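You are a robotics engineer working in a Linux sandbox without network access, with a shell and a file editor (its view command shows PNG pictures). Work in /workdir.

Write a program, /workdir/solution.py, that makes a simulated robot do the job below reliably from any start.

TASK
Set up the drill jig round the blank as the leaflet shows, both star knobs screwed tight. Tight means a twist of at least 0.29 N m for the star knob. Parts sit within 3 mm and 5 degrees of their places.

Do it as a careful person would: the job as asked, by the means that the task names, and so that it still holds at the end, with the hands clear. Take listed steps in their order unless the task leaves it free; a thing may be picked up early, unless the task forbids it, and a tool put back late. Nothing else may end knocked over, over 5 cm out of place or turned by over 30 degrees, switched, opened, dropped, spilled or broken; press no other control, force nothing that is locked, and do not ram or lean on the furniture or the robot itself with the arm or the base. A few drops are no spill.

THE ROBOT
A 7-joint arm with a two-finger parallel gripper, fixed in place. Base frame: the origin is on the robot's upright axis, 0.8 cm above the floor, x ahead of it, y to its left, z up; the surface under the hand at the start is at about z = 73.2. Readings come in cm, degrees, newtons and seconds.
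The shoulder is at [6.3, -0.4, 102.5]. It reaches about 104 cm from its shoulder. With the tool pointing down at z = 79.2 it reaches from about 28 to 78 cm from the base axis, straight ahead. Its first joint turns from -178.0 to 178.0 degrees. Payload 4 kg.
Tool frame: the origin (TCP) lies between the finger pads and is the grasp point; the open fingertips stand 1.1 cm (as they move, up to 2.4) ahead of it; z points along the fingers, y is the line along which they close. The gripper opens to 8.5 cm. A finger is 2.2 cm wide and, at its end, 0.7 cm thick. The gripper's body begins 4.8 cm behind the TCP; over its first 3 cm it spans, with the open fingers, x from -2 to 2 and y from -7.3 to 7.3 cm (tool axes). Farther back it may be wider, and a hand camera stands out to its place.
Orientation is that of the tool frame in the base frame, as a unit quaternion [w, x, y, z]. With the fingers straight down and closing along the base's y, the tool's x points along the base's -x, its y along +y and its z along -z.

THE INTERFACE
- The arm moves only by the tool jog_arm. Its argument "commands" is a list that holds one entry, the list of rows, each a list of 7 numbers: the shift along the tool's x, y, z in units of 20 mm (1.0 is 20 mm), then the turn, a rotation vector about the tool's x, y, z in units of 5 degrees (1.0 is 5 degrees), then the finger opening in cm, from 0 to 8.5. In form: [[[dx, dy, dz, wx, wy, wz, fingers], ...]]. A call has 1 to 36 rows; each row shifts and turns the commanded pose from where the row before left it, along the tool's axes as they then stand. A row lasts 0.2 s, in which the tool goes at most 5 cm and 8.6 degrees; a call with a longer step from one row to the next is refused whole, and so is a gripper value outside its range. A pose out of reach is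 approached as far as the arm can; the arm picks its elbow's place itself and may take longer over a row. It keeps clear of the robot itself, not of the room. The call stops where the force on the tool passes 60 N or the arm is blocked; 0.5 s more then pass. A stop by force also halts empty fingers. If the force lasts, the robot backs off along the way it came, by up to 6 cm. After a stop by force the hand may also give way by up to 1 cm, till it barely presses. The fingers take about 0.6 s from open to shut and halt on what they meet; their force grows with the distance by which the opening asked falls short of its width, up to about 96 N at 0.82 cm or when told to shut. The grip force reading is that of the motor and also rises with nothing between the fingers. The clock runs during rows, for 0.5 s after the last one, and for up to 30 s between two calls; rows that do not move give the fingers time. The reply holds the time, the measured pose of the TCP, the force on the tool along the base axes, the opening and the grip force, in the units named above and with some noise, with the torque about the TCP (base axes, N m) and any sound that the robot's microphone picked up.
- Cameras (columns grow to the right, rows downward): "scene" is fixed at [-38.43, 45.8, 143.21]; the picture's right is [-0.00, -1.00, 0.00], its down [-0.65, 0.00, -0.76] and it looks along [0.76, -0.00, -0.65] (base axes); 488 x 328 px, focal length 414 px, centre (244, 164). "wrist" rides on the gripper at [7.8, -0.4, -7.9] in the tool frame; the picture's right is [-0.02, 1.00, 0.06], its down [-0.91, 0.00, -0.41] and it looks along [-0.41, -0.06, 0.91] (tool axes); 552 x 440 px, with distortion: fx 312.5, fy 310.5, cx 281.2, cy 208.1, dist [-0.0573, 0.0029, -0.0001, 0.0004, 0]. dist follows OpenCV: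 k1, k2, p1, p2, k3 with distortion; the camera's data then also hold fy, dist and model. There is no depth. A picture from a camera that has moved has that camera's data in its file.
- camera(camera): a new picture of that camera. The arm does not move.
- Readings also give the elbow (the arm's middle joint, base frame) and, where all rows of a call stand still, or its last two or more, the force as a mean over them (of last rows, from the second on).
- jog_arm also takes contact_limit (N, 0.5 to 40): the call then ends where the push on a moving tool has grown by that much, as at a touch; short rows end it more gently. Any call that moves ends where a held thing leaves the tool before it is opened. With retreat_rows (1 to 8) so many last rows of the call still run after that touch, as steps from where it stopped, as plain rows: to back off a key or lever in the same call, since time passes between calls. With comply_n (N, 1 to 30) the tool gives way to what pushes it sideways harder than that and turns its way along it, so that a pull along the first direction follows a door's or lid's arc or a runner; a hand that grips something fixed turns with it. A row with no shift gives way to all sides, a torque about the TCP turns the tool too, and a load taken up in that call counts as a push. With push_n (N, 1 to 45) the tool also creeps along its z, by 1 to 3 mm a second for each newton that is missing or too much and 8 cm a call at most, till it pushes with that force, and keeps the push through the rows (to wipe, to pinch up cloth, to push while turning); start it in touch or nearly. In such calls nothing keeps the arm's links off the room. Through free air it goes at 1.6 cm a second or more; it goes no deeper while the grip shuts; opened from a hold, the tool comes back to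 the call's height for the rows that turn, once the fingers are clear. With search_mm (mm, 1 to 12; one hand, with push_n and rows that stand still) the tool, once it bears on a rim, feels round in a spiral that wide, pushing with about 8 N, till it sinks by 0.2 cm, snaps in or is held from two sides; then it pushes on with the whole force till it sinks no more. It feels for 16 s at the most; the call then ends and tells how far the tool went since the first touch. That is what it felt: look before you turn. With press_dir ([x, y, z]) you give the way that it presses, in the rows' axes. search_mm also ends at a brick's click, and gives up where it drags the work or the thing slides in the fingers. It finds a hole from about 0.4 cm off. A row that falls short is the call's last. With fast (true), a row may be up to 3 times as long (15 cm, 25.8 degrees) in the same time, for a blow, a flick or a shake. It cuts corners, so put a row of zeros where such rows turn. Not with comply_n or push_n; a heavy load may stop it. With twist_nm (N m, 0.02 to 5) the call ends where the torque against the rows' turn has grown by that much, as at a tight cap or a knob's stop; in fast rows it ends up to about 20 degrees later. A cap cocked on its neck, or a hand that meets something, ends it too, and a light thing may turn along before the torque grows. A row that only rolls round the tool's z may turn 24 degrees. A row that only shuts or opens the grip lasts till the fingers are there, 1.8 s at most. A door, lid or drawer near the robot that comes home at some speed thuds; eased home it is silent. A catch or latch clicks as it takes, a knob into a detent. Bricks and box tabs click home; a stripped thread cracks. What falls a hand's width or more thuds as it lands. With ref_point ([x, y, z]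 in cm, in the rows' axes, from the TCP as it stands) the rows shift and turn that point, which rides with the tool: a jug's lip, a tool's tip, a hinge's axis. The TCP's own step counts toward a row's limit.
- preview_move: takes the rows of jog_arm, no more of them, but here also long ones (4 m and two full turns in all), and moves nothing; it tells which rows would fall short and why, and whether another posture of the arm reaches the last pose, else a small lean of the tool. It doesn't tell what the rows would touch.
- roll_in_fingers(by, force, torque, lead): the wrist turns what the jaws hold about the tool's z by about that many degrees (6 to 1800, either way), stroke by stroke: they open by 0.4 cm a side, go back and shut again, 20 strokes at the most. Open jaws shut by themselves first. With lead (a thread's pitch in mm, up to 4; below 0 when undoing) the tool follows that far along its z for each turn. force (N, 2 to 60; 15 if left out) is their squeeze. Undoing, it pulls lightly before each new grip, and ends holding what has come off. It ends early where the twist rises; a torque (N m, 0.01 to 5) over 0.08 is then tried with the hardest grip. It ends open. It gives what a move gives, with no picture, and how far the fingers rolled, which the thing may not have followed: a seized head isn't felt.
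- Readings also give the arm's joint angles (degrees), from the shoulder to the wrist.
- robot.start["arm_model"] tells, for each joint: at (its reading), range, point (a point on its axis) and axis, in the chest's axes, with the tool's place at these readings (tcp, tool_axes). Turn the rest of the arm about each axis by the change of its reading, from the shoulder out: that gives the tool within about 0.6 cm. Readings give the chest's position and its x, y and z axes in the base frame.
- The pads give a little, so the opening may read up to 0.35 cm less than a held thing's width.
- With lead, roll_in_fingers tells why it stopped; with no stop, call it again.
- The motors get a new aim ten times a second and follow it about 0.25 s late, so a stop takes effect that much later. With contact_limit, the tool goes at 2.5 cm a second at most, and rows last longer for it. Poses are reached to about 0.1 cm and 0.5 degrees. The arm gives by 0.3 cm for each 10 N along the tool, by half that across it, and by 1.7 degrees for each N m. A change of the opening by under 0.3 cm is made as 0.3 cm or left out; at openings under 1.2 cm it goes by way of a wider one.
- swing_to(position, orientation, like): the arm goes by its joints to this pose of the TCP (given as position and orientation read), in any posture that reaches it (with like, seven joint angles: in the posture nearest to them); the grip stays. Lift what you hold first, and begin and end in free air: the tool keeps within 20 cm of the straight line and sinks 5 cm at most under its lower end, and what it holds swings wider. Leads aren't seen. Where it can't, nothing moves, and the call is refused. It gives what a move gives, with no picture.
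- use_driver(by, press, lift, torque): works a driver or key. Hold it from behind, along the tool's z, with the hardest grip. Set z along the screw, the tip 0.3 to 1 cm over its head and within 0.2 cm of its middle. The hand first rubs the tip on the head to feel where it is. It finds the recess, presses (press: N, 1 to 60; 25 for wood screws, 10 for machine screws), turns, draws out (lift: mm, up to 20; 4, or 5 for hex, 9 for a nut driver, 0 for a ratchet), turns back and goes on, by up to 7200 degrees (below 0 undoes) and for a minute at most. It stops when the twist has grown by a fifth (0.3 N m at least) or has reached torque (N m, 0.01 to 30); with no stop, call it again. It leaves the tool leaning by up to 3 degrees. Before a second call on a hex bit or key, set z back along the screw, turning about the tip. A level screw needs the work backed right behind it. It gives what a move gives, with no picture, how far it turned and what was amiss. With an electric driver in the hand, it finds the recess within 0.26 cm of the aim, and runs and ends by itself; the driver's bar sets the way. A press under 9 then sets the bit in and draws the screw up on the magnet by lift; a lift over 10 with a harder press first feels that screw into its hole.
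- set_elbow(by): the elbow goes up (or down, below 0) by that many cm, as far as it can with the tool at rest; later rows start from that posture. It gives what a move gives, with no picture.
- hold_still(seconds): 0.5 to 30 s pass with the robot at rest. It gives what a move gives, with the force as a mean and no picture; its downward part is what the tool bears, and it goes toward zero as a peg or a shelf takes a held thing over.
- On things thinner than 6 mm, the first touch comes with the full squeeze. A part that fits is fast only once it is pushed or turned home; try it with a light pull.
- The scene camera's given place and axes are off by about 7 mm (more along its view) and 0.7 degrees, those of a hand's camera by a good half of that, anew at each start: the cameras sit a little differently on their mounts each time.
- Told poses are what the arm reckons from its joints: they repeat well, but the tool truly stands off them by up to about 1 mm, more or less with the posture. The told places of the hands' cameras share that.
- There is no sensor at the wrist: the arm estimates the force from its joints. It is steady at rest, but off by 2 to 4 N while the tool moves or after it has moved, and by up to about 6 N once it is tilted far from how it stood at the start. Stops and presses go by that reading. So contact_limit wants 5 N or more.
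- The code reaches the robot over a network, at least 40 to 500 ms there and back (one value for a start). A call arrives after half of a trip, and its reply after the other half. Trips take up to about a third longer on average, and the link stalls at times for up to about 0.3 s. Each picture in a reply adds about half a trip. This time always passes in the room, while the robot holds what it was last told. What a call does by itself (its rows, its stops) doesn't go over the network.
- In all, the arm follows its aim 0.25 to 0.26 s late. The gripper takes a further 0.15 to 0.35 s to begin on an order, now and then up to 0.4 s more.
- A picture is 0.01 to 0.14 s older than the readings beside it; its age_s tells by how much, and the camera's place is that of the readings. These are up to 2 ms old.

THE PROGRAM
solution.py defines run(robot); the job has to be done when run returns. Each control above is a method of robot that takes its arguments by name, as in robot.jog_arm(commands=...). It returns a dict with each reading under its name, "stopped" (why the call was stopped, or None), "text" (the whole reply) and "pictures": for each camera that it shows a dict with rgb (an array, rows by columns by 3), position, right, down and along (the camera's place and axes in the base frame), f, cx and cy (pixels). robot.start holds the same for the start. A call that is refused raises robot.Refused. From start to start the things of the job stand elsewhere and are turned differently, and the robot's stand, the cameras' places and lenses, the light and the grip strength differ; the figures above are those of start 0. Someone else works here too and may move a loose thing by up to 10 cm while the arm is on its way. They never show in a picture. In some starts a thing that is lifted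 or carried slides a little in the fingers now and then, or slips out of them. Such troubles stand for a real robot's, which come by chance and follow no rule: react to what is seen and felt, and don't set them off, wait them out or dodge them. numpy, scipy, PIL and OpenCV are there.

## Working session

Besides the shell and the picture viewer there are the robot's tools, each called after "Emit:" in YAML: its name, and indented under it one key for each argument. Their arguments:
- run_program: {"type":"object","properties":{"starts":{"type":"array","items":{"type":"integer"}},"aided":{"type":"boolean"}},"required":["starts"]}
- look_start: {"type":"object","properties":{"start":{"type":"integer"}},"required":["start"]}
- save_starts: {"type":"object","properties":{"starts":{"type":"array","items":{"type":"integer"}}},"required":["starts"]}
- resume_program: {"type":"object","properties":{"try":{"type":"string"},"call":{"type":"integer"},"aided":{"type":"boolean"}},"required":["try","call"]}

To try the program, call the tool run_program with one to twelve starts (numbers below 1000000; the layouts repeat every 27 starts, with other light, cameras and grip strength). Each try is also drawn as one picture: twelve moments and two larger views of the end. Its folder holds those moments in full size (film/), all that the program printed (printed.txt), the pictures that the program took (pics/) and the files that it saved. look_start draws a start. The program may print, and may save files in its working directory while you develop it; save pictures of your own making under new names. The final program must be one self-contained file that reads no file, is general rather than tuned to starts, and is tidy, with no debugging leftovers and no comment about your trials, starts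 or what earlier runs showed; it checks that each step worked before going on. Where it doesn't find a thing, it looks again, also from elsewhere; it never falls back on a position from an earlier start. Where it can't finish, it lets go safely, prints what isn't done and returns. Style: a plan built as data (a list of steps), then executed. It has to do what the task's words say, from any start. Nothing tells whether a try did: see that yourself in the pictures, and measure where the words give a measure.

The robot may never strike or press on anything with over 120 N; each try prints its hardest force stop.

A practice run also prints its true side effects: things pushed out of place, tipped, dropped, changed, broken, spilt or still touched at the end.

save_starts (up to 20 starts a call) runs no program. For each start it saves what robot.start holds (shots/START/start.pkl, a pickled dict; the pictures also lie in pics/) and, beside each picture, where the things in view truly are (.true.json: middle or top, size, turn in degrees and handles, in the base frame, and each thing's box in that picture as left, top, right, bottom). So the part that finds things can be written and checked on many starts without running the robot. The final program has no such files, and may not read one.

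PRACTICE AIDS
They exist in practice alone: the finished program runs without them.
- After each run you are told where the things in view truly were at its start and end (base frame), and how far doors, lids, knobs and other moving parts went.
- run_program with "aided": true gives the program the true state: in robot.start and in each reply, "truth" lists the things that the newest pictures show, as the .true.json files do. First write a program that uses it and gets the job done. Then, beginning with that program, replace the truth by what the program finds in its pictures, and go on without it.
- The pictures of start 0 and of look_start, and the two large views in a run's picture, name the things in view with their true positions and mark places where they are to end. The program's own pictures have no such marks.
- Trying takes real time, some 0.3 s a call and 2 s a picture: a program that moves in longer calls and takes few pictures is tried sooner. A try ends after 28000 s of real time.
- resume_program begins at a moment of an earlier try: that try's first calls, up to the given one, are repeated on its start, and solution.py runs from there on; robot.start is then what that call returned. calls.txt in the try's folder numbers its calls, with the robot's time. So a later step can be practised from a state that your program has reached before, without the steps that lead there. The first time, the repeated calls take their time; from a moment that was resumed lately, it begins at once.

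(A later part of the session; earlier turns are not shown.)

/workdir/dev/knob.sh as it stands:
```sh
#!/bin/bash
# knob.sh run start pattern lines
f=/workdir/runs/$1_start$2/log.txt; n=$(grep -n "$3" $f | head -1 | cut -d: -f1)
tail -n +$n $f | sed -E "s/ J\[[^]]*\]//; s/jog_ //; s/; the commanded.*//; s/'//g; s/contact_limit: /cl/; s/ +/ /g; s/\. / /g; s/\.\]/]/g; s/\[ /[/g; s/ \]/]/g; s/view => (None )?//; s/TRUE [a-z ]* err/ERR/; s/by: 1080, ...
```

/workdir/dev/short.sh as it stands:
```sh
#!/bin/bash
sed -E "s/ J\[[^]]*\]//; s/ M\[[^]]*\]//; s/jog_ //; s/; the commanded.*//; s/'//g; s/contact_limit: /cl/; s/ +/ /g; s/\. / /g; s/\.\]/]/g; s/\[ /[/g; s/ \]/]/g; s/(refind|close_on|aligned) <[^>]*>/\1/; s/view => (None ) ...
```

Emit:
run_program:
  starts: [4,22,8,23,14,0,2,6,24]
  aided: true

```text
start 4: the program ran to its end; ended at 197 s after 106 calls; force stops 0; side effects: none; picture: runs/015_start4/film.png
truly, at the start (base frame, cm): jig base middle [56.3, 22.6, 78.6], turned -79.0 degrees; locating pin middle [39.0, 28.7, 76.5], turned 47.0 degrees; rest button middle [48.9, -10.9, 76.0], turned -22.0 degrees; locating pin middle [33.2, 36.9, 76.5], turned 113.0 degrees; rest button middle [66.3, 18.7, 76.0], turned 83.0 degrees; aluminium blank middle [54.3, 0.8, 75.4], turned -97.0 degrees; bush plate middle [44.6, 17.7, 76.4], turned 88.0 degrees; gold drill bush middle [46.7, -1.7, 76.0], turned -146.0 degrees; black drill bush middle [58.8, 48.3, 76.0], turned -48.0 degrees; black drill bush middle [64.9, 25.2, 76.0], turned 37.0 degrees; gold drill bush middle [43.8, 41.8, 76.0], turned -145.0 degrees; spacer middle [61.7, 2.3, 76.3], turned 93.0 degrees; thick washer middle [56.9, 40.8, 76.4], turned -163.0 degrees;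 spacer middle [54.8, 54.7, 76.3], turned -102.0 degrees; thick washer middle [48.6, 38.3, 76.4], turned 10.0 degrees; star knob middle [44.5, 48.8, 76.4], turned 64.0 degrees
truly, at the end (base frame, cm): jig base middle [56.3, 22.6, 78.6], turned -79.0 degrees; locating pin middle [57.4, 16.8, 77.2], turned 89.0 degrees; rest button middle [48.9, -10.9, 76.0], turned -22.0 degrees; locating pin middle [55.1, 28.4, 77.3], turned 145.0 degrees; rest button middle [66.3, 18.7, 76.0], turned 83.0 degrees; aluminium blank middle [54.3, 0.8, 75.4], turned -97.0 degrees; bush plate middle [44.6, 17.7, 76.4], turned 88.0 degrees; gold drill bush middle [46.7, -1.7, 76.0], turned -146.0 degrees; black drill bush middle [58.8, 48.3, 76.0], turned -48.0 degrees; black drill bush middle [64.9, 25.2, 76.0], turned 37.0 degrees; gold drill bush middle [43.8, 41.8, 76.0], turned -145.0 degrees; spacer middle [61.7, 2.3, 76.3], turned 93.0 degrees; thick washer middle [56.9, 40.8, 76.4], turned -163.0 degrees; spacer middle [54.8, 54.7, 76.3], turned -102.0 degrees; thick washer middle [48.6, 38.3, 76.4], turned 10.0 degrees; star knob middle [44.5, 48.8, 76.4], turned 64.0 degrees

start 22: the program ran to its end; ended at 253 s after 111 calls; force stops 0; side effects: the hand isn't clear of dj base; picture: runs/015_start22/film.png
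truly, at the start (base frame, cm): jig base middle [47.0, 50.8, 77.4], turned 121.0 degrees; locating pin middle [16.3, 66.4, 75.5], turned -75.0 degrees; rest button middle [59.4, 33.9, 75.0], turned 82.0 degrees; locating pin middle [23.3, 48.7, 75.5], turned -149.0 degrees; rest button middle [44.8, 37.5, 75.0], turned -76.0 degrees; aluminium blank middle [27.8, 75.3, 74.4], turned -46.0 degrees; bush plate middle [37.0, 33.4, 75.6], turned -54.0 degrees; gold drill bush middle [27.3, 58.4, 75.0], turned -17.0 degrees; black drill bush middle [21.0, 60.7, 75.0], turned -10.0 degrees; black drill bush middle [47.9, 24.7, 75.0], turned 129.0 degrees; gold drill bush middle [37.3, 66.7, 75.0], turned 46.0 degrees; spacer middle [21.5, 65.7, 75.3], turned -143.0 degrees; thick washer middle [50.4, 28.7, 75.6], turned -40.0 degrees; spacer middle [70.5, 37.9, 75.3], turned -58.0 degrees; thick washer middle [57.5, 25.5, 75.6], turned 169.0 degrees; star knob middle [28.5, 48.4, 75.4], turned -30.0 degrees
truly, at the end (base frame, cm): jig base middle [46.9, 51.3, 77.4], turned 118.0 degrees; locating pin middle [44.3, 56.1, 76.2], turned -40.0 degrees; rest button middle [59.4, 33.9, 75.0], turned 82.0 degrees; locating pin middle [49.5, 46.4, 76.2], turned -108.0 degrees; rest button middle [44.8, 37.5, 75.0], turned -76.0 degrees; aluminium blank middle [27.8, 75.3, 74.4], turned -46.0 degrees; bush plate middle [37.0, 33.4, 75.6], turned -54.0 degrees; gold drill bush middle [27.3, 58.4, 75.0], turned -17.0 degrees; black drill bush middle [21.0, 60.7, 75.0], turned -10.0 degrees; black drill bush middle [47.9, 24.7, 75.0], turned 129.0 degrees; gold drill bush middle [37.3, 66.7, 75.0], turned 46.0 degrees; spacer middle [21.5, 65.7, 75.3], turned -143.0 degrees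; thick washer middle [50.4, 28.7, 75.6], turned -40.0 degrees; spacer middle [70.5, 37.9, 75.3], turned -58.0 degrees; thick washer middle [57.5, 25.5, 75.6], turned 169.0 degrees; star knob middle [28.5, 48.4, 75.4], turned -30.0 degrees
trouble the arm stopped in row 1: the held thing left the tool; the commanded pose is now the measured one
Traceback (most recent call last):
  File "solution.py", line 1651, in run
    try: _run(_Rec(robot, save))
         ~~~~^^^^^^^^^^^^^^^^^^^
  File "solution.py", line 1680, in _run
    pose = f.placing(arm.held, bench.seat(step), entry + 1); bench.carry(pose.raised(entry + 1))
  File "solution.py", line 1296, in placing
    for spin in range(0, 360, 180 if held.kind.block else 12):
                                     ^^^^^^^^^
AttributeError: 'NoneType' object has no attribute 'kind'

start 8: the program ran to its end; ended at 179 s after 88 calls; force stops 0; side effects: none; picture: runs/015_start8/film.png
truly, at the start (base frame, cm): jig base middle [47.1, 42.1, 78.4], turned -38.0 degrees; locating pin middle [23.6, 37.3, 76.2], turned 53.0 degrees; rest button middle [32.5, 67.6, 75.7], turned 143.0 degrees; locating pin middle [45.3, 29.6, 76.2], turned -134.0 degrees; rest button middle [20.6, 42.0, 75.7], turned 161.0 degrees; aluminium blank middle [29.3, 56.9, 75.1], turned -57.0 degrees; bush plate middle [35.4, 30.9, 76.1], turned 119.0 degrees; gold drill bush middle [56.4, 29.7, 75.7], turned 85.0 degrees; black drill bush middle [48.4, 51.1, 75.7], turned -148.0 degrees; black drill bush middle [23.3, 53.7, 75.7], turned 133.0 degrees; gold drill bush middle [28.8, 47.1, 75.7], turned -132.0 degrees; spacer middle [51.9, 14.0, 76.1], turned 27.0 degrees; thick washer middle [55.7, 20.0, 76.3],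 turned -61.0 degrees; spacer middle [48.4, 23.8, 76.1], turned -138.0 degrees; thick washer middle [59.3, 13.1, 76.3], turned 142.0 degrees; star knob middle [42.9, 69.7, 76.2], turned -129.0 degrees
truly, at the end (base frame, cm): jig base middle [47.5, 42.2, 78.4], turned -35.0 degrees; locating pin middle [42.5, 45.7, 77.0], turned -33.0 degrees; rest button middle [32.5, 67.6, 75.7], turned 143.0 degrees; rest button middle [20.6, 42.0, 75.7], turned 161.0 degrees; aluminium blank middle [29.3, 56.9, 75.1], turned -57.0 degrees; bush plate middle [35.4, 30.9, 76.1], turned 119.0 degrees; gold drill bush middle [56.4, 29.7, 75.7], turned 85.0 degrees; black drill bush middle [48.4, 51.1, 75.7], turned -148.0 degrees; black drill bush middle [23.3, 53.7, 75.7], turned 133.0 degrees; gold drill bush middle [28.8, 47.1, 75.7], turned -132.0 degrees; spacer middle [51.9, 14.0, 76.1], turned 27.0 degrees; thick washer middle [55.7, 20.0, 76.3], turned -61.0 degrees; spacer middle [48.4, 23.8, 76.1], turned -138.0 degrees; thick washer middle [59.3, 13.1, 76.3], turned 142.0 degrees; star knob middle [42.9, 69.7, 76.2], turned -129.0 degrees; star knob middle [43.6, 17.2, 76.2], turned 14.0 degrees

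start 23: the program ran to its end; ended at 185 s after 104 calls; force stops 0; side effects: none; picture: runs/015_start23/film.png
truly, at the start (base frame, cm): jig base middle [43.2, 48.6, 78.2], turned -54.0 degrees; locating pin middle [36.1, 42.5, 76.2], turned 168.0 degrees; rest button middle [48.4, 19.9, 75.7], turned -19.0 degrees; locating pin middle [24.1, 73.6, 76.2], turned 166.0 degrees; rest button middle [19.1, 70.3, 75.7], turned 26.0 degrees; aluminium blank middle [30.5, 73.1, 75.1], turned -63.0 degrees; bush plate middle [33.9, 33.2, 76.1], turned 125.0 degrees; gold drill bush middle [28.3, 65.4, 75.7], turned 178.0 degrees; black drill bush middle [58.9, 37.9, 75.7], turned 113.0 degrees; black drill bush middle [22.2, 45.2, 75.7], turned -22.0 degrees; gold drill bush middle [43.5, 61.5, 75.7], turned -59.0 degrees; spacer middle [25.2, 60.0, 76.0], turned -153.0 degrees; thick washer middle [54.9, 29.8, 76.3], turned 122.0 degrees; spacer middle [28.2, 52.2, 76.0], turned 126.0 degrees; thick washer middle [57.1, 21.8, 76.3], turned 84.0 degrees; star knob middle [54.6, 46.9, 76.1], turned 127.0 degrees
truly, at the end (base frame, cm): jig base middle [42.7, 48.9, 78.2], turned -58.0 degrees; locating pin middle [45.8, 44.0, 76.9], turned -143.0 degrees; rest button middle [48.4, 19.9, 75.7], turned -19.0 degrees; locating pin middle [39.8, 53.8, 76.9], turned 152.0 degrees; rest button middle [19.1, 70.3, 75.7], turned 26.0 degrees; aluminium blank middle [30.5, 73.1, 75.1], turned -63.0 degrees; bush plate middle [33.9, 33.2, 76.1], turned 125.0 degrees; gold drill bush middle [28.3, 65.4, 75.7], turned 178.0 degrees; black drill bush middle [58.9, 37.9, 75.7], turned 113.0 degrees; black drill bush middle [22.2, 45.2, 75.7],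 turned -22.0 degrees; gold drill bush middle [43.5, 61.5, 75.7], turned -59.0 degrees; spacer middle [25.2, 60.0, 76.0], turned -153.0 degrees; thick washer middle [54.9, 29.8, 76.3], turned 122.0 degrees; spacer middle [28.2, 52.2, 76.0], turned 126.0 degrees; thick washer middle [57.1, 21.8, 76.3], turned 84.0 degrees; star knob middle [54.6, 46.9, 76.1], turned 127.0 degrees

start 14: the program ran to its end; ended at 175 s after 89 calls; force stops 0; side effects: none; picture: runs/015_start14/film.png
truly, at the start (base frame, cm): jig base middle [36.4, 63.3, 77.5], turned -44.0 degrees; locating pin middle [21.9, 64.5, 75.6], turned 9.0 degrees; rest button middle [42.0, 43.8, 75.1], turned 91.0 degrees; locating pin middle [36.1, 36.6, 75.6], turned 163.0 degrees; rest button middle [23.6, 74.4, 75.1], turned 56.0 degrees; aluminium blank middle [14.0, 76.6, 74.6], turned -28.0 degrees; bush plate middle [27.8, 46.4, 75.8], turned 141.0 degrees; gold drill bush middle [52.3, 30.7, 75.1], turned 151.0 degrees; black drill bush middle [45.2, 35.3, 75.1], turned 62.0 degrees; black drill bush middle [11.8, 65.3, 75.1], turned -161.0 degrees; gold drill bush middle [16.3, 87.0, 75.1], turned -43.0 degrees; spacer middle [38.0, 46.5, 75.5], turned -32.0 degrees; thick washer middle [47.9, 41.6, 75.7], turned -31.0 degrees; spacer middle [57.2, 51.6, 75.5], turned -173.0 degrees; thick washer middle [54.9, 36.6, 75.7], turned 134.0 degrees; star knob middle [7.5, 70.1, 75.5], turned 88.0 degrees
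truly, at the end (base frame, cm): jig base middle [35.6, 63.5, 77.5], turned -52.0 degrees; locating pin middle [38.9, 59.3, 76.3], turned 16.0 degrees; rest button middle [42.0, 43.8, 75.1], turned 91.0 degrees; locating pin middle [32.3, 67.7, 76.3], turned -158.0 degrees; rest button middle [23.6, 74.4, 75.1], turned 56.0 degrees; aluminium blank middle [14.0, 76.6, 74.6], turned -28.0 degrees; bush plate middle [27.8, 46.4, 75.8], turned 141.0 degrees; gold drill bush middle [52.3, 30.7, 75.1], turned 151.0 degrees; black drill bush middle [45.2, 35.3, 75.1], turned 62.0 degrees; black drill bush middle [11.8, 65.3, 75.1], turned -161.0 degrees; gold drill bush middle [16.3, 87.0, 75.1], turned -43.0 degrees; spacer middle [38.0, 46.5, 75.5], turned -32.0 degrees; thick washer middle [47.9, 41.6, 75.7], turned -31.0 degrees; spacer middle [57.2, 51.6, 75.5], turned -173.0 degrees; thick washer middle [54.9, 36.6, 75.7], turned 134.0 degrees; star knob middle [7.5, 70.1, 75.5], turned 88.0 degrees

start 0: the program ran to its end; ended at 172 s after 88 calls; force stops 0; side effects: none; picture: runs/015_start0/film.png
truly, at the start (base frame, cm): jig base middle [42.3, 53.0, 76.7], turned -41.0 degrees; locating pin middle [69.6, 44.5, 74.8], turned -61.0 degrees; rest button middle [5.5, 62.1, 74.3], turned 57.0 degrees; locating pin middle [27.7, 57.7, 74.8], turned -15.0 degrees; rest button middle [56.0, 45.5, 74.3], turned -102.0 degrees; aluminium blank middle [15.4, 72.7, 73.8], turned 39.0 degrees; bush plate middle [36.2, 44.5, 74.9], turned 138.0 degrees; gold drill bush middle [26.8, 63.6, 74.3], turned -7.0 degrees; black drill bush middle [44.7, 30.4, 74.3], turned 65.0 degrees; black drill bush middle [49.2, 31.2, 74.3], turned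 178.0 degrees; gold drill bush middle [41.7, 63.1, 74.3], turned 85.0 degrees; spacer middle [41.2, 66.6, 74.7], turned -61.0 degrees; thick washer middle [51.3, 39.3, 75.0], turned 126.0 degrees; spacer middle [19.1, 64.9, 74.7], turned -161.0 degrees; thick washer middle [55.8, 32.2, 75.0], turned -77.0 degrees; star knob middle [28.1, 69.0, 74.7], turned -165.0 degrees
truly, at the end (base frame, cm): jig base middle [42.4, 53.0, 76.7], turned -40.0 degrees; locating pin middle [38.4, 56.4, 75.4], turned 17.0 degrees; rest button middle [5.5, 62.1, 74.3], turned 57.0 degrees; locating pin middle [46.4, 49.6, 75.4], turned 49.0 degrees; rest button middle [56.0, 45.5, 74.3], turned -102.0 degrees; aluminium blank middle [15.4, 72.7, 73.8], turned 39.0 degrees; bush plate middle [36.2, 44.5, 74.9], turned 138.0 degrees; gold drill bush middle [26.8, 63.6, 74.3], turned -7.0 degrees; black drill bush middle [44.7, 30.4, 74.3], turned 65.0 degrees; black drill bush middle [49.2, 31.2, 74.3], turned 178.0 degrees; gold drill bush middle [41.7, 63.1, 74.3], turned 85.0 degrees; spacer middle [41.2, 66.6, 74.7], turned -61.0 degrees; thick washer middle [51.3, 39.3, 75.0], turned 126.0 degrees; spacer middle [19.1, 64.9, 74.7], turned -161.0 degrees; thick washer middle [55.8, 32.2, 75.0], turned -77.0 degrees; star knob middle [28.1, 69.0, 74.7], turned -165.0 degrees

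start 2: the program ran to its end; ended at 295 s after 139 calls; force stops 0; side effects: none; picture: runs/015_start2/film.png
truly, at the start (base frame, cm): jig base middle [33.9, 54.3, 78.0], turned -47.0 degrees; locating pin middle [7.6, 76.2, 76.0], turned -172.0 degrees; rest button middle [41.8, 28.6, 75.4], turned -97.0 degrees; locating pin middle [16.1, 77.3, 76.0], turned -96.0 degrees; rest button middle [-4.0, 57.4, 75.4], turned 132.0 degrees; aluminium blank middle [46.5, 36.9, 74.9], turned 157.0 degrees; bush plate middle [21.4, 40.7, 75.9], turned 159.0 degrees; gold drill bush middle [14.7, 58.3, 75.4], turned -42.0 degrees; black drill bush middle [51.1, 43.9, 75.4], turned -33.0 degrees; black drill bush middle [11.5, 61.8, 75.4], turned -8.0 degrees; gold drill bush middle [20.1, 54.3, 75.4], turned -144.0 degrees; spacer middle [30.0, 45.7, 75.8], turned 52.0 degrees; thick washer middle [15.0, 65.8, 75.9], turned 136.0 degrees; spacer middle [35.0, 31.2, 75.8], turned 47.0 degrees; thick washer middle [9.4, 71.5, 75.9], turned -55.0 degrees; star knob middle [46.5, 23.8, 75.9], turned 35.0 degrees
truly, at the end (base frame, cm): jig base middle [33.9, 54.4, 78.0], turned -47.0 degrees; locating pin middle [30.0, 58.7, 76.7], turned 10.0 degrees; rest button middle [41.8, 28.6, 75.4], turned -97.0 degrees; locating pin middle [37.9, 50.1, 76.7], turned 168.0 degrees; rest button middle [-4.0, 57.4, 75.4], turned 132.0 degrees; aluminium blank middle [46.5, 36.9, 74.9], turned 157.0 degrees; bush plate middle [21.4, 40.7, 75.9], turned 159.0 degrees; gold drill bush middle [14.7, 58.3, 75.4], turned -42.0 degrees; black drill bush middle [51.1, 43.9, 75.4], turned -33.0 degrees; black drill bush middle [11.5, 61.8, 75.4], turned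 -8.0 degrees; gold drill bush middle [20.1, 54.3, 75.4], turned -144.0 degrees; spacer middle [30.0, 45.7, 75.8], turned 52.0 degrees; thick washer middle [15.0, 65.8, 75.9], turned 136.0 degrees; spacer middle [35.0, 31.2, 75.8], turned 47.0 degrees; thick washer middle [9.4, 71.5, 75.9], turned -55.0 degrees; star knob middle [46.5, 23.8, 75.9], turned 35.0 degrees
trouble the locating pin is not where it was

start 6: the program ran to its end; ended at 199 s after 90 calls; force stops 0; side effects: the hand isn't clear of dj base; picture: runs/015_start6/film.png
truly, at the start (base frame, cm): jig base middle [37.2, 42.5, 78.5], turned 152.0 degrees; locating pin middle [4.5, 46.7, 76.5], turned -108.0 degrees; rest button middle [11.6, 51.0, 76.0], turned -157.0 degrees; locating pin middle [16.2, 66.9, 76.5], turned 129.0 degrees; rest button middle [24.8, 50.1, 76.0], turned -75.0 degrees; aluminium blank middle [21.6, 58.2, 75.4], turned -142.0 degrees; bush plate middle [27.9, 29.0, 76.5], turned 148.0 degrees; gold drill bush middle [33.9, 56.9, 76.0], turned 147.0 degrees; black drill bush middle [47.6, 16.6, 76.0], turned 177.0 degrees; black drill bush middle [17.0, 73.5, 76.0], turned -74.0 degrees; gold drill bush middle [11.8, 56.9, 76.0], turned 38.0 degrees; spacer middle [49.4, 34.0, 76.3], turned 6.0 degrees; thick washer middle [50.2, 24.4, 76.6], turned 97.0 degrees; spacer middle [16.4, 49.7, 76.3], turned -118.0 degrees; thick washer middle [53.8, 17.5, 76.6], turned -64.0 degrees; star knob middle [68.8, 37.4, 76.4], turned 170.0 degrees
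truly, at the end (base frame, cm): jig base middle [37.2, 42.5, 78.5], turned 152.0 degrees; locating pin middle [4.5, 46.7, 76.5], turned -108.0 degrees; rest button middle [11.6, 51.0, 76.0], turned -157.0 degrees; locating pin middle [42.1, 39.8, 77.2], turned 15.0 degrees; rest button middle [24.8, 50.1, 76.0], turned -75.0 degrees; aluminium blank middle [21.6, 58.2, 75.4], turned -142.0 degrees; bush plate middle [27.9, 29.0, 76.5], turned 148.0 degrees; gold drill bush middle [33.9, 56.9, 76.0], turned 147.0 degrees; black drill bush middle [47.6, 16.6, 76.0], turned 177.0 degrees; black drill bush middle [17.0, 73.5, 76.0], turned -74.0 degrees; gold drill bush middle [11.8, 56.9, 76.0], turned 38.0 degrees; spacer middle [49.4, 34.0, 76.3], turned 6.0 degrees; thick washer middle [50.2, 24.4, 76.6], turned 97.0 degrees; spacer middle [16.4, 49.7, 76.3], turned -118.0 degrees; thick washer middle [53.8, 17.5, 76.6], turned -64.0 degrees; star knob middle [68.8, 37.4, 76.4], turned 170.0 degrees
trouble the arm stopped in row 1: the held thing left the tool; the commanded pose is now the measured one
Traceback (most recent call last):
  File "solution.py", line 1651, in run
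    try: _run(_Rec(robot, save))
         ~~~~^^^^^^^^^^^^^^^^^^^
  File "solution.py", line 1680, in _run
    pose = f.placing(arm.held, bench.seat(step), entry + 1); bench.carry(pose.raised(entry + 1))
  File "solution.py", line 1296, in placing
    for spin in range(0, 360, 180 if held.kind.block else 12):
                                     ^^^^^^^^^
AttributeError: 'NoneType' object has no attribute 'kind'

start 24: the program ran to its end; ended at 226 s after 97 calls; force stops 0; side effects: none; picture: runs/015_start24/film.png
truly, at the start (base frame, cm): jig base middle [57.5, 32.7, 77.7], turned -70.0 degrees; locating pin middle [71.2, 5.5, 75.7], turned -47.0 degrees; rest button middle [45.5, 45.0, 75.3], turned -105.0 degrees; locating pin middle [45.9, 39.3, 75.7], turned 99.0 degrees; rest button middle [45.8, 61.2, 75.3], turned -62.0 degrees; aluminium blank middle [53.8, 52.1, 74.7], turned -43.0 degrees; bush plate middle [43.4, 26.5, 75.9], turned 100.0 degrees; gold drill bush middle [67.4, 63.0, 75.3], turned -152.0 degrees; black drill bush middle [39.2, 38.3, 75.3], turned -157.0 degrees; black drill bush middle [35.0, 48.6, 75.3], turned -14.0 degrees; gold drill bush middle [84.0, 11.1, 75.3], turned -46.0 degrees; spacer middle [64.5, 14.7, 75.6], turned -154.0 degrees; thick washer middle [54.7, 10.6, 75.8], turned 97.0 degrees; spacer middle [47.1, 50.8, 75.6], turned 30.0 degrees; thick washer middle [57.5, 2.8, 75.8], turned -84.0 degrees; star knob middle [50.5, 2.0, 75.7], turned 154.0 degrees
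truly, at the end (base frame, cm): jig base middle [57.6, 32.6, 77.7], turned -72.0 degrees; locating pin middle [56.0, 37.8, 76.4], turned 60.0 degrees; rest button middle [45.5, 45.0, 75.3], turned -105.0 degrees; locating pin middle [59.3, 27.4, 76.5], turned 156.0 degrees; rest button middle [45.8, 61.2, 75.3], turned -62.0 degrees; aluminium blank middle [53.8, 52.1, 74.7], turned -43.0 degrees; bush plate middle [43.4, 26.5, 75.9], turned 100.0 degrees; gold drill bush middle [67.4, 63.0, 75.3], turned -152.0 degrees; black drill bush middle [39.2, 38.3, 75.3], turned -157.0 degrees; black drill bush middle [35.0, 48.6, 75.3], turned -14.0 degrees; gold drill bush middle [84.0, 11.1, 75.3], turned -46.0 degrees; spacer middle [64.5, 14.7, 75.6], turned -154.0 degrees; thick washer middle [54.7, 10.6, 75.8], turned 97.0 degrees; spacer middle [47.1, 50.8, 75.6], turned 30.0 degrees; thick washer middle [57.5, 2.8, 75.8], turned -84.0 degrees; star knob middle [50.5, 2.0, 75.7], turned 154.0 degrees
```

```bash
cd /workdir && for s in 4 22 8 23 14 0 2 6 24; do echo "== $s"; grep -E "^(T |VARIANT|PRINT trouble)" runs/015_start$s/log.txt | sed -E 's/ +/ /g; s/\. / /g; s/\.\]/]/g; s/\[ /[/g; s/ \]/]/g; s/^T //; s/ yaw [-0-9.]*//; s/ off \[[^]]*\]//; s/\b0\././g' | awk '/^drift/{i++; last=$0; if(i%3==0) {print; last=""}; next} {if(last!="")print last; last=""; i=0; if($1!="closed" && $1!="released")print}' | cut -c1-90; done
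```

```text
== 4
VARIANT 0
lower .22 high .94 tilt 0 base [.05 -.02] -79.0
drift [-.03 .02] tool .87 F[0 -4 9] high .84 tilt 0 base [.05 -.02] -79.0
drift [.03 .09] tool .60 F[0 -4 17] high .64 tilt 3 base [.05 -.02] -79.0
drift [.03 .09] tool .16 F[-0 2 20] high .54 tilt 4 base [.05 -.02] -79.0
drift [-.04 -.05] tool -.27 F[-0 -0 23] high .54 tilt 1 base [.05 -.02] -79.0
drift [-.04 -.05] tool -.27 F[-3 -2 35] high .54 tilt 1 base [.05 -.02] -79.0
drift [-.03 -.04] tool -.27 F[-4 -5 44] high .54 tilt 1 base [.05 -.02] -79.0
unload -.27 high .54 tilt 1 base [.05 -.02] -79.0
press .42 op 1.12 high .44 tilt 2 base [.05 -.02] -79.0
press -.07 op 1.12 high -.06 tilt 0 base [.05 -.02] -79.0
VARIANT 1
lower .23 high .84 tilt 1 base [.04 .07] -79.0
drift [-.13 -.01] tool .81 F[-2 -4 8] high .74 tilt 3 base [.04 .07] -79.0
drift [.08 .12] tool .52 F[1 -1 14] high .64 tilt 6 base [.04 .07] -79.0
drift [.08 .02] tool -.02 F[1 0 16] high .54 tilt 7 base [.04 .07] -79.0
drift [-.12 -.13] tool -.37 F[0 -4 22] high .44 tilt 1 base [.04 .07] -79.0
drift [.07 .27] tool -.37 F[-1 -1 31] high .44 tilt 6 base [.04 .07] -79.0
drift [.02 -.09] tool -.36 F[1 0 36] high .44 tilt 0 base [.04 .07] -79.0
unload -.36 high .44 tilt 1 base [.04 .07] -79.0
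press .43 op 1.12 high .44 tilt 1 base [.04 .07] -79.0
press .02 op .84 high .04 tilt 2 base [.04 .07] -79.0
== 22
VARIANT 1
lower .15 high 1.00 tilt 0 base [.07 -.01] 121.0
drift [.03 -.1] tool .74 F[0 -4 8] high .80 tilt 0 base [.07 -.01] 121.0
drift [-.06 .02] tool .52 F[2 -5 12] high .60 tilt 0 base [.07 -.01] 121.0
drift [-.01 -.03] tool .28 F[-2 -7 19] high .40 tilt 0 base [.07 -.01] 121.0
drift [.03 -.09] tool -.01 F[0 -7 24] high .10 tilt 0 base [.07 -.01] 121.0
drift [-.04 .11] tool -.15 F[0 -6 29] high .10 tilt 0 base [.07 -.01] 121.0
drift [.11 -.03] tool -.23 F[1 -4 36] high .10 tilt 0 base [.07 -.01] 121.0
unload -.23 high .10 tilt 0 base [.07 -.01] 121.0
press -.01 op 1.08 high .10 tilt 0 base [.07 -.01] 121.0
press -.02 op 1.08 high .10 tilt 0 base [.07 -.01] 121.0
VARIANT 2
lower .21 high 1.00 tilt 2 base [.01 .02] 121.0
twist .69 high .80 tilt 22 base [.21 .62] 116.0
twist .57 high .60 tilt 13 base [.21 .62] 116.0
bear .55 high .60 tilt 13 base [.21 .62] 116.0
press .50 op 1.08 high .60 tilt 3 base [.21 .62] 116.0
press -.04 op 1.32 high .10 tilt 5 base [.11 .52] 117.0
PRINT trouble the arm stopped in row 1: the held thing left the tool; the commanded pose i
VARIANT 2
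== 8
VARIANT 2
lower .21 high .88 tilt 0 base [.1 .03] -38.0
twist 1.00 high 1.08 tilt 26 base [.5 .13] -35.0
twist .56 high .58 tilt 27 base [.5 .13] -35.0
bear .56 high .58 tilt 27 base [.5 .13] -35.0
press .83 op 1.16 high .58 tilt 29 base [.5 .13] -35.0
press .65 op 1.16 high .38 tilt 44 base [.5 .13] -35.0
VARIANT 0
lower .24 high .88 tilt 0 base [.09 .03] -35.0
drift [-.01 -.01] tool .94 F[0 -1 9] high .88 tilt 0 base [.09 .03] -35.0
drift [.01 -.02] tool .81 F[-0 -2 17] high .78 tilt 1 base [.09 .03] -35.0
drift [-0 -.01] tool .63 F[-1 -4 24] high .58 tilt 1 base [.09 .03] -35.0
drift [0 0] tool .43 F[-1 -5 31] high .38 tilt 1 base [.09 .03] -35.0
drift [-.01 0] tool .03 F[-1 -3 32] high -.02 tilt 1 base [.09 .03] -35.0
drift [-.01 .01] tool .03 F[-2 -7 44] high -.02 tilt 1 base [.09 .03] -35.0
unload .03 high -.02 tilt 1 base [.09 .03] -35.0
press .03 op 1.16 high -.02 tilt 1 base [.09 .03] -35.0
press -.00 op 1.16 high -.02 tilt 0 base [.09 .03] -35.0
== 23
VARIANT 0
lower .26 high .89 tilt 2 base [.05 -.02] -54.0
drift [-.01 .01] tool .88 F[-1 -2 9] high .89 tilt 2 base [.05 -.02] -54.0
drift [-.02 .01] tool .73 F[-2 -2 17] high .79 tilt 1 base [.05 -.02] -54.0
drift [-.03 0] tool .60 F[-4 -5 26] high .59 tilt 1 base [.05 -.02] -54.0
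drift [-.04 -.01] tool .44 F[-6 -6 32] high .49 tilt 1 base [.05 -.02] -54.0
drift [-.04 .01] tool -.04 F[-7 -8 35] high -.01 tilt 0 base [.05 -.02] -54.0
drift [-.03 .06] tool -.37 F[-7 -8 41] high -.01 tilt 0 base [.05 -.02] -54.0
unload -.37 high -.01 tilt 0 base [.05 -.02] -54.0
press -.03 op 1.06 high -.01 tilt 0 base [.05 -.02] -54.0
press -.07 op 1.06 high -.01 tilt 0 base [.05 -.02] -54.0
VARIANT 1
lower .27 high .89 tilt 0 base [-.01 .05] -54.0
drift [.03 -.29] tool .77 F[-0 -1 8] high .79 tilt 6 base [-.01 .05] -54.0
drift [-.03 .08] tool .56 F[4 -3 13] high .59 tilt 1 base [-.01 .05] -54.0
drift [.02 -.01] tool .31 F[-1 -6 20] high .29 tilt 1 base [-.01 .05] -54.0
drift [.21 .19] tool -.00 F[-0 1 20] high .09 tilt 5 base [-.41 .45] -59.0
drift [.02 .2] tool -.16 F[1 11 23] high -.01 tilt 3 base [-.51 .35] -58.0
drift [.01 .13] tool -.18 F[-5 12 34] high .09 tilt 5 base [-.51 .35] -58.0
unload -.18 high .09 tilt 4 base [-.51 .35] -58.0
press -.02 op 1.06 high -.01 tilt 1 base [-.51 .35] -58.0
press -.03 op 1.06 high -.01 tilt 1 base [-.51 .35] -58.0
== 14
VARIANT 1
lower .19 high .86 tilt 0 base [.07 .03] -44.0
drift [.02 -.03] tool .64 F[-1 -5 4] high .66 tilt 0 base [.07 .03] -44.0
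drift [-.05 -.02] tool .39 F[1 -2 10] high .46 tilt 0 base [.07 .03] -44.0
drift [-.02 .01] tool .16 F[0 -6 15] high .16 tilt 0 base [.07 .03] -44.0
drift [.01 -.04] tool -.01 F[2 -8 20] high .06 tilt 0 base [.07 .03] -44.0
drift [-.05 .01] tool .01 F[-1 -8 27] high .06 tilt 0 base [.07 .03] -44.0
drift [-.01 -0] tool -.02 F[-3 -12 36] high .06 tilt 0 base [.07 .03] -44.0
unload -.02 high .06 tilt 0 base [.07 .03] -44.0
press .01 op 1.05 high .06 tilt 0 base [.07 .03] -44.0
press -.01 op 1.05 high .06 tilt 0 base [.07 .03] -44.0
VARIANT 2
lower .15 high .96 tilt 0 base [-.02 .05] -44.0
twist .45 high .46 tilt 5 base [-.72 .45] -53.0
twist .11 high .16 tilt 3 base [-.72 .25] -53.0
bear .04 high .06 tilt 3 base [-.72 .25] -53.0
press .03 op 1.05 high .06 tilt 1 base [-.72 .25] -53.0
press .01 op 1.05 high .06 tilt 1 base [-.72 .25] -52.0
== 0
VARIANT 2
lower .22 high .91 tilt 0 base [.04 -.06] -41.0
twist .43 high .51 tilt 4 base [.04 .04] -42.0
twist .20 high .31 tilt 2 base [.14 -.06] -40.0
bear -.02 high .11 tilt 1 base [.14 -.06] -40.0
press .06 op 1.04 high .11 tilt 1 base [.14 -.06] -40.0
press .02 op 1.04 high .01 tilt 0 base [.14 -.06] -40.0
VARIANT 0
lower .45 high .71 tilt 1 base [-.01 .13] -40.0
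drift [-.01 0] tool .58 F[-2 -3 10] high .71 tilt 1 base [-.01 .13] -40.0
drift [-.03 .02] tool .38 F[-1 -3 16] high .41 tilt 0 base [-.01 .13] -40.0
drift [-.04 .01] tool .08 F[-3 -7 20] high .11 tilt 0 base [-.01 .13] -40.0
drift [-.03 .01] tool -.03 F[-5 -10 30] high .11 tilt 0 base [-.01 .13] -40.0
drift [-.03 .02] tool -.04 F[-7 -12 39] high .01 tilt 0 base [-.01 .13] -40.0
drift [-.04 0] tool -.04 F[-10 -15 48] high .01 tilt 0 base [-.01 .13] -40.0
unload -.04 high .01 tilt 0 base [-.01 .13] -40.0
press .02 op 1.04 high .11 tilt 0 base [-.01 .13] -40.0
press .00 op 1.04 high .01 tilt 0 base [-.01 .13] -40.0
== 2
VARIANT 0
lower .42 high .77 tilt 0 base [.03 -.04] -47.0
drift [-.01 .01] tool .72 F[1 -3 10] high .77 tilt 0 base [.03 -.04] -47.0
drift [.01 -.01] tool .45 F[-0 -3 16] high .47 tilt 0 base [.03 -.04] -47.0
drift [-.02 .02] tool .17 F[1 -2 22] high .17 tilt 1 base [.03 -.04] -47.0
drift [-.04 0] tool .03 F[-1 -3 30] high .07 tilt 0 base [.03 -.04] -47.0
drift [-.03 -.01] tool .01 F[-4 -8 42] high .07 tilt 0 base [.03 -.04] -47.0
drift [-.03 -.01] tool .01 F[-6 -10 48] high .07 tilt 0 base [.03 -.04] -47.0
unload -.02 high .07 tilt 0 base [.03 -.04] -47.0
press .04 op 1.17 high .07 tilt 0 base [.03 -.04] -47.0
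press .04 op .94 high .07 tilt 0 base [.03 -.04] -47.0
PRINT trouble the locating pin is not where it was
VARIANT 1
lower .18 high .97 tilt 0 base [-0 .07] -47.0
drift [-.13 .03] tool .76 F[-3 -5 9] high .87 tilt 4 base [-0 .07] -47.0
drift [.02 -.05] tool .53 F[-3 -2 13] high .57 tilt 2 base [-0 .07] -47.0
drift [.01 0] tool .27 F[1 -4 17] high .37 tilt 2 base [-0 .07] -47.0
drift [.02 -.02] tool .02 F[-0 -3 26] high .07 tilt 1 base [-0 .17] -47.0
drift [.04 -.03] tool .00 F[3 -4 29] high .07 tilt 0 base [-0 .17] -47.0
drift [.01 0] tool -.11 F[3 -3 36] high .07 tilt 0 base [-0 .17] -47.0
unload -.11 high .07 tilt 0 base [-0 .17] -47.0
press .02 op 1.13 high .07 tilt 0 base [-0 .17] -47.0
press .02 op 1.13 high .07 tilt 0 base [-0 .17] -47.0
== 6
VARIANT 1
lower .19 high .96 tilt 0 base [.04 .01] 152.0
drift [-.01 0] tool .66 F[0 -2 6] high .66 tilt 0 base [.04 .01] 152.0
drift [-.02 -.03] tool .39 F[-0 -2 15] high .46 tilt 0 base [.04 .01] 152.0
drift [-.01 .04] tool .05 F[-2 -2 18] high .06 tilt 0 base [.04 .01] 152.0
drift [-.01 .02] tool .01 F[-2 -4 29] high .06 tilt 0 base [.04 .01] 152.0
drift [-.03 .01] tool -.02 F[-1 -2 39] high .06 tilt 0 base [.04 .01] 152.0
unload -.02 high .06 tilt 0 base [.04 .01] 152.0
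press -.03 op 1.10 high .06 tilt 0 base [.04 .01] 152.0
press -.01 op .80 high .06 tilt 0 base [.04 .01] 152.0
PRINT trouble the arm stopped in row 1: the held thing left the tool; the commanded pose i
VARIANT 1
== 24
VARIANT 2
lower .20 high .93 tilt 0 base [-.08 -.11] -70.0
twist .70 high .73 tilt 17 base [.02 -.21] -74.0
twist .49 high .53 tilt 7 base [.22 -.21] -72.0
bear .40 high .43 tilt 7 base [.22 -.21] -72.0
press .37 op .76 high .43 tilt 6 base [.22 -.21] -72.0
press -.02 op .76 high .13 tilt 1 base [.22 -.21] -72.0
VARIANT 0
lower .21 high .93 tilt 0 base [-.08 -.09] -73.0
drift [0 0] tool .86 F[-2 -2 10] high .93 tilt 0 base [-.08 -.09] -73.0
drift [-0 .01] tool .72 F[-2 -3 17] high .73 tilt 0 base [-.08 -.09] -73.0
drift [-.01 .01] tool .57 F[-4 -4 24] high .63 tilt 0 base [-.08 -.09] -73.0
drift [-.04 0] tool .39 F[-5 -5 31] high .43 tilt 0 base [-.08 -.09] -73.0
drift [-.01 -0] tool -.02 F[-6 -6 34] high .03 tilt 0 base [-.08 -.09] -73.0
drift [-.01 -0] tool -.02 F[-8 -7 44] high .03 tilt 0 base [-.08 -.09] -73.0
unload -.02 high .03 tilt 0 base [-.08 -.09] -73.0
press -.05 op 1.12 high .03 tilt 0 base [-.08 -.09] -73.0
press -.05 op .76 high .03 tilt 0 base [-.08 -.09] -73.0
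```

```bash
cd /workdir; grep -B3 -A3 "^T unload" runs/015_start23/log.txt | head -7 | dev/short.sh; for s in 4 8 22 23 1 2; do echo == $s; grep -E "proud #(4|7)|press #(4|7)|PRINT" runs/014_start$s/log.txt | dev/short.sh | head -14| cut -c1-120; done
```

```text
 57 t108 n2 g0.0 -> <[46.58 44.04 78.75] [110.68 0.39 -0.57]> F[-7 -8 41] op1.82/66 
T drift [-0.03 0.06] tool -0.37 F[-7 -8 41] high -0.01 tilt 0 yaw -138.0 off [0.03 0.03] base [0.05 -0.02] -54.0
 58 t109 n5 g0.0 {cl3} -> <[46.58 44.04 78.75] [110.68 0.48 -0.5]> F[-2 -1 3] op1.82/66 as was asked
T unload -0.37 high -0.01 tilt 0 yaw -138.0 off [0.03 0.03] base [0.05 -0.02] -54.0
 59 t110 n1 g2.9 -> <[46.6 44.12 78.69] [110.78 0.33 -0.47]> F[-2 -0 2] op2.89/0 
T released high -0.01 tilt 0 yaw -138.0 off [0.03 0.03] base [0.05 -0.02] -54.0
 60 t112 n3 g2.9 -> <[46.62 43.89 80.74] [110.68 -0.07 0.09]> F[-1 -0 0] op2.89/0 
== 4
PRINT Picture 3 of the leaflet: the arm stopped in row 1: the held thing left the tool
PRINT Picture 3 of the leaflet: the pin is not where it was.
PRINT Picture 3 of the leaflet: the fingers met something on their way to the pin.
PRINT Picture 3 of the leaflet: the fingers met something on their way to the pin.
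PRINT Picture 3 of the leaflet: the fingers met something on their way to the pin.
PRINT Picture 3 of the leaflet: the pin is +0.8 cm off its height.
PRINT Stopped Not fitted: pin, pin, blank, spacer, spacer, bush plate, gold bush, gold bush, black bush, black bush, was
== 8
PRINT Picture 2 of the leaflet: the button is not where it was.
PRINT Picture 3 of the leaflet: the pin is +0.3 cm off its height.
 proud #4:blank => 0.30 ERR [-0.16 0.06 -0.2] tilt 1 yaw 142.0
 press #4:blank => 0.21 ERR [-0.16 -0.14 0] tilt 4 yaw 142.0
 press #4:blank => 0.20 ERR [-0.16 -0.24 0.1] tilt 4 yaw 142.0
PRINT Picture 5 of the leaflet: the spacer left the fingers.
 proud #7:bush plate => -0.01 ERR [-0.09 -0.03 0.04] tilt 0 yaw -38.0
PRINT Picture 8 of the leaflet: the washer left the fingers.
PRINT Picture 9 of the leaflet: the knob left the fingers.
PRINT The is set up and both knobs are tight.
== 22
PRINT Picture 3 of the leaflet: the is not where it was.
PRINT Picture 3 of the leaflet: the pin is not where it was.
 proud #4:blank => 0.51 ERR [-0.11 0.03 -0.08] tilt 4 yaw -60.0
 press #4:blank => 0.61 ERR [-0.11 -0.07 -0.08] tilt 4 yaw -60.0
 press #4:blank => 0.61 ERR [-0.11 -0.07 0.02] tilt 5 yaw -61.0
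PRINT Picture 4 of the leaflet: the blank is +0.6 cm off its height.
 proud #4:blank => 0.28 ERR [0.03 0.13 0.02] tilt 4 yaw -62.0
 press #4:blank => 0.57 ERR [-0.07 0.03 0.12] tilt 5 yaw -61.0
 press #4:blank => 0.59 ERR [-0.17 0.03 0.12] tilt 5 yaw -62.0
PRINT Picture 4 of the leaflet: the blank is +0.6 cm off its height.
 proud #4:blank => 0.24 ERR [-0.04 0.19 0.02] tilt 5 yaw -62.0
 press #4:blank => 0.57 ERR [-0.14 0.09 0.12] tilt 5 yaw -62.0
 press #4:blank => 0.58 ERR [-0.14 0.09 0.12] tilt 5 yaw -62.0
PRINT Picture 4 of the leaflet: the blank is +0.6 cm off its height.
== 23
PRINT Picture 3 of the leaflet: the arm stopped in row 1: the held thing left the tool
PRINT Picture 3 of the leaflet: the arm stopped in row 1: the held thing left the tool
PRINT Picture 3 of the leaflet: the arm stopped in row 1: the held thing left the tool
PRINT Picture 3 of the leaflet: the pin is not where it was.
PRINT Picture 3 of the leaflet: the pin is +0.5 cm off its height.
PRINT Picture 3 of the leaflet: there is no free spot for the pin.
PRINT Picture 3 of the leaflet: there is no free spot for the pin.
PRINT Picture 3 of the leaflet: there is no free spot for the pin.
PRINT Picture 3 of the leaflet: there is no free spot for the pin.
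PRINT Stopped Not fitted: pin, blank, spacer, spacer, bush plate, gold bush, gold bush, black bush, black bush, washer, 
== 1
PRINT Picture 3 of the leaflet: the arm stopped in row 1: the held thing left the tool
PRINT Picture 3 of the leaflet: the arm stopped in row 1: the held thing left the tool
 proud #4:blank => 0.07 ERR [-0.1 0.03 -0.06] tilt 1 yaw -34.0
PRINT Picture 5 of the leaflet: the spacer left the fingers.
PRINT Picture 5 of the leaflet: the spacer left the fingers.
 proud #7:bush plate => -0.05 ERR [-0.01 0.05 -0.03] tilt 0 yaw -34.0
PRINT Picture 7 of the leaflet: the black bush left the fingers.
PRINT Picture 7 of the leaflet: the black bush left the fingers.
PRINT Picture 8 of the leaflet: the washer left the fingers.
PRINT The is set up and both knobs are tight.
== 2
PRINT Picture 3 of the leaflet: the arm stopped in row 1: the held thing left the tool
PRINT Picture 3 of the leaflet: the pin left the fingers.
PRINT Picture 4 of the leaflet: the blank does not go in.
 proud #4:blank => 0.12 ERR [0.01 -0.03 -0.03] tilt 4 yaw -47.0
PRINT Picture 5 of the leaflet: the spacer left the fingers.
PRINT Picture 5 of the leaflet: the spacer left the fingers.
 proud #7:bush plate => 0.15 ERR [0 -0.13 -0.06] tilt 2 yaw 133.0
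PRINT Picture 7 of the leaflet: the gold bush left the fingers.
PRINT Picture 7 of the leaflet: the gold bush is +0.5 cm off its height.
PRINT Picture 7 of the leaflet: the gold bush is +0.5 cm off its height.
PRINT Picture 7 of the leaflet: the gold bush is +0.5 cm off its height.
PRINT Picture 7 of the leaflet: the gold bush is +0.5 cm off its height.
PRINT Picture 7 of the leaflet: the gold bush is +0.5 cm off its height.
PRINT Stopped Not fitted: gold bush, black bush, black bush, washer, washer, knob, knob
```

```bash
cd /workdir && for s in 2 22; do echo == $s; grep -E "press #(2|3)|proud #(0|1):" runs/014_start$s/log.txt | dev/short.sh | cut -c1-100; done; dev/knob.sh 014 2 'insert #4' 60 | grep -vE "^ (inspect|survey)" | sed -E 's/ M\[[^]]*\]//' | cut -c1-135
```

```text
== 2
 proud #0:button => 0.19 ERR [-0.03 -0.04 -0.12] tilt 0 yaw -77.0
 proud #1:button => -0.03 ERR [-0.01 -0.11 -0.12] tilt 0 yaw 140.0
 press #2:pin => 0.05 ERR [0.07 -0.09 -0.12] tilt 5 yaw 179.0
 press #3:pin => -0.01 ERR [0.07 -0.17 -0.22] tilt 180 yaw 162.0
== 22
 proud #0:button => 0.08 ERR [-0.04 0.02 0.06] tilt 0 yaw -63.0
 proud #1:button => -0.03 ERR [0.01 -0.03 0.06] tilt 0 yaw 95.0
 press #2:pin => 0.26 ERR [0.17 -0.06 -0.24] tilt 7 yaw -67.0
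 press #2:pin => 0.22 ERR [0.17 0.04 -0.24] tilt 7 yaw -67.0
 press #2:pin => 0.19 ERR [0.17 0.04 -0.24] tilt 7 yaw -67.0
 press #3:pin => -0.03 ERR [0.04 -0.06 -0.04] tilt 180 yaw -9.0
insert #4:blank
 175 t452 n27 g0.0 -> <[33.85 54.4 81.52] [132.82 -0.11 -0.05]> F[-3 -1 -1] op5.66/50 
 see_held <blank [-0.04 -0.01 2.21] y-179.8 t179.8 m0.97><blank [33.88 54.37 79.31] y-47.4 t0.1 m0.97>ERR [-0.02 -0.03 -0.09] tilt 0 ya
 track_jig <jig base [33.92 54.25 74.16] y132.8 t0.0 m1.00> ERR [0.02 -0.05 -0.04] tilt 0 yaw -47.0
 177 t453 n1 g0.0 -> <[33.91 54.21 81.31] [132.82 -0.2 0.16]> F[-2 -1 -2] op5.66/49 
 178 t456 n14 g0.0 {cl8} -> <[33.93 54.31 80.6] [132.82 0.11 0.05]> F[-1 -1 1] op5.66/49 STOP
 179 t473 n4 g0.0 {push_n: 10, search_mm: 3} -> <[33.88 54.38 80.37] [131.69 0.72 0.07]> F[1 -0 5] op5.66/50 
 180 t474 n2 g0.0 -> <[33.66 54.36 81.03] [131.84 -0.3 0.12]> F[0 -0 -4] op5.66/49 
 181 t475 n1 g0.0 -> <[33.94 54.4 81.55] [131.84 0.87 0.01]> F[-1 1 -3] op5.66/50 
 see_held <blank [-0.04 -0.01 2.21] y-179.8 t179.5 m0.98><blank [33.94 54.39 79.34] y-48.4 t1.4 m0.98>ERR [0.05 -0.02 0.14] tilt 1 yaw 
 track_jig <jig base [33.96 54.25 74.16] y132.8 t0.0 m1.00> ERR [0.06 -0.05 -0.04] tilt 0 yaw -47.0
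 183 t476 n1 g0.0 -> <[33.87 54.25 81.3] [132.82 -0.3 0.12]> F[-0 0 -2] op5.66/49 
 184 t479 n14 g0.0 {cl8} -> <[33.91 54.24 80.45] [132.71 -0.21 -0.09]> F[-1 1 -0] op5.66/50 STOP
 185 t497 n4 g0.0 {push_n: 10, search_mm: 4} -> <[33.81 54.37 80.4] [133.33 -0.01 -0.26]> F[-1 -1 5] op5.66/50 
 186 t498 n2 g0.0 -> <[33.71 54.32 81.07] [134.36 -0.45 0.18]> F[-0 0 -3] op5.66/49 
 187 t499 n1 g0.0 -> <[33.79 54.41 81.54] [133.33 -0.18 -0.45]> F[-0 1 -2] op5.66/49 
 see_held <blank [-0.04 -0.01 2.21] y-179.8 t179.4 m0.98><blank [33.83 54.38 79.33] y-46.9 t0.6 m0.98>ERR [-0.07 -0.02 -0.07] tilt 1 ya
 track_jig <jig base [33.94 54.23 74.16] y132.8 t0.0 m1.00> ERR [0.04 -0.07 -0.04] tilt 0 yaw -47.0
 189 t500 n1 g0.0 -> <[33.97 54.31 81.28] [133.44 -0.47 -0.08]> F[-1 1 -2] op5.66/49 
 190 t503 n13 g0.0 {cl8} -> <[33.97 54.31 80.42] [133.33 -0.06 -0.15]> F[-0 0 -2] op5.66/50 STOP
 191 t514 n4 g0.0 {push_n: 10, search_mm: 5} -> <[33.8 55.16 80.61] [133.48 -0.27 -0.24]> F[-2 -0 7] op5.66/49 
 192 t515 n2 g0.0 -> <[33.83 54.91 80.93] [132.97 -0.47 -0.08]> F[0 1 -2] op5.66/49 
 193 t516 n2 g0.0 -> <[33.79 55.28 81.57] [133.48 -0.27 -0.24]> F[1 1 -2] op5.66/50 
 see_held <blank [-0.04 -0.01 2.21] y-179.8 t179.3 m0.97><blank [33.82 55.25 79.36] y-46.7 t0.5 m0.97>ERR [0.02 -0.06 -0.04] tilt 0 yaw
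 track_jig <jig base [33.94 54.25 74.14] y132.8 t0.0 m0.99> ERR [0.04 -0.05 -0.06] tilt 0 yaw -47.0
 195 t518 n2 g0.0 -> <[33.91 54.22 81.28] [132.97 -0.81 0.15]> F[0 1 -4] op5.66/49 
 196 t521 n13 g0.0 {cl8} -> <[33.91 54.27 80.44] [133.23 -0.24 0.27]> F[-1 1 -3] op5.66/50 STOP
 197 t538 n4 g0.0 {push_n: 10, search_mm: 6} -> <[33.53 54.89 80.6] [132.46 -0.52 -0.23]> F[-1 -1 6] op5.66/50 
 198 t539 n2 g0.0 -> <[33.4 54.87 80.92] [132.46 -0.92 0.1]> F[-1 1 -1] op5.66/50 
 199 t540 n2 g0.0 -> <[33.54 54.89 81.6] [132.46 -0.36 -0.03]> F[-1 2 -3] op5.66/49 
 see_held <blank [-0.04 -0.01 2.22] y-179.8 t179.3 m0.97><blank [33.57 54.84 79.38] y-47.7 t0.4 m0.97>ERR [-0.02 -0.06 -0.02] tilt 0 ya
 track_jig <jig base [33.95 54.26 74.16] y132.8 t0.0 m1.00> ERR [0.05 -0.04 -0.04] tilt 0 yaw -47.0
 201 t541 n1 g0.0 -> <[33.91 54.34 81.31] [132.97 -0.36 -0.03]> F[0 1 -1] op5.66/49 
 202 t545 n14 g0.0 {cl8} -> <[33.93 54.36 80.41] [133.08 -0.36 -0.03]> F[-1 1 0] op5.66/49 STOP
 203 t562 n4 g0.0 {push_n: 10, search_mm: 7} -> <[33.09 55.25 80.61] [133.33 -0.39 -0.54]> F[-2 1 6] op5.62/49 
 204 t563 n2 g0.0 -> <[33.12 55.06 80.95] [133.33 -0.89 -0.26]> F[-1 1 -2] op5.62/50 
 205 t564 n2 g0.0 -> <[33.15 55.27 81.58] [133.33 -0.39 -0.54]> F[-1 1 -2] op5.62/49 
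PRINT Picture 4 of the leaflet: the blank does not go in.
let_go
set_down
 206 t570 n25 g0.0 -> <[44.31 34.65 77.29] [42.56 -0.83 0.08]> F[-2 2 -1] op5.62/50 
 207 t573 n13 g0.0 {cl6} -> <[44.33 34.67 76.39] [42.56 -0.94 0.12]> F[-3 1 0] op5.62/49 STOP
 208 t574 n1 g6.7 -> <[44.33 34.67 76.41] [42.56 -0.94 0.12]> F[-3 1 2] op6.75/0 
 209 t576 n5 g6.7 -> <[44.31 34.65 80.38] [42.56 -0.83 0.08]> F[-2 0 -0] op6.75/0 
 210 t578 n6 g6.7 -> <[44.25 34.6 92.2] [42.2 -0.68 0.14]> F[-0 -2 -0] op6.75/0 
 215 t586 set_ n1 g0.0 {by: 30} -> <[12.25 70.7 94.65] [52.68 31.76 0.07]> F[1 0 1] op8.50/0 SHORT
attempt #4:blank
pick <blank [44.22 34.63 74.15] y-137.5 t0.0 m0.99> #4:blank
 refind <blank [44.22 34.63 74.15] y-137.5 t0.0 m0.99> <blank [44.24 34.62 74.15] y-137.5 t0.0 m0.97> ERR [-0.06 -0.08 -0.05] tilt 0 ya
 230 t631 n2 g6.9 -> <[44.22 34.63 78.8] [42.45 0.26 0.02]> F[-1 -0 1] op6.90/0 
 231 t633 n7 g6.9 {cl12} -> <[44.25 34.58 76.44] [42.45 -0.06 -0.47]> F[-1 -0 1] op6.90/0 
 232 t635 n1 g0.0 -> <[44.25 34.65 76.51] [42.45 -0.02 -0.36]> F[-1 0 1] op5.66/50 
 close_on <blank [44.24 34.62 74.15] y-137.5 t0.0 m0.97> => None <blank [-0.03 -0 2.36] y-180.0 t180.0 m0.97>
insert #4:blank
 233 t641 n26 g0.0 -> <[33.96 54.26 81.59] [132.82 0.22 0.35]> F[-1 -1 -1] op5.66/49 
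 see_held <blank [-0.01 -0.01 2.33] y-179.8 t179.9 m0.97><blank [33.94 54.24 79.26] y-47.4 t0.4 m0.97>ERR [0.05 -0.05 -0.04] tilt 1 yaw
 track_jig <jig base [33.93 54.23 74.16] y132.8 t0.0 m1.00> ERR [0.03 -0.07 -0.04] tilt 0 yaw -47.0
 235 t642 n1 g0.0 -> <[33.89 54.17 81.47] [132.82 -0.11 -0.05]> F[-0 1 -2] op5.66/49 
 236 t646 n14 g0.0 {cl8} -> <[33.87 54.28 80.51] [133.33 0.81 -0.15]> F[-2 -0 -2] op5.66/49 STOP
```

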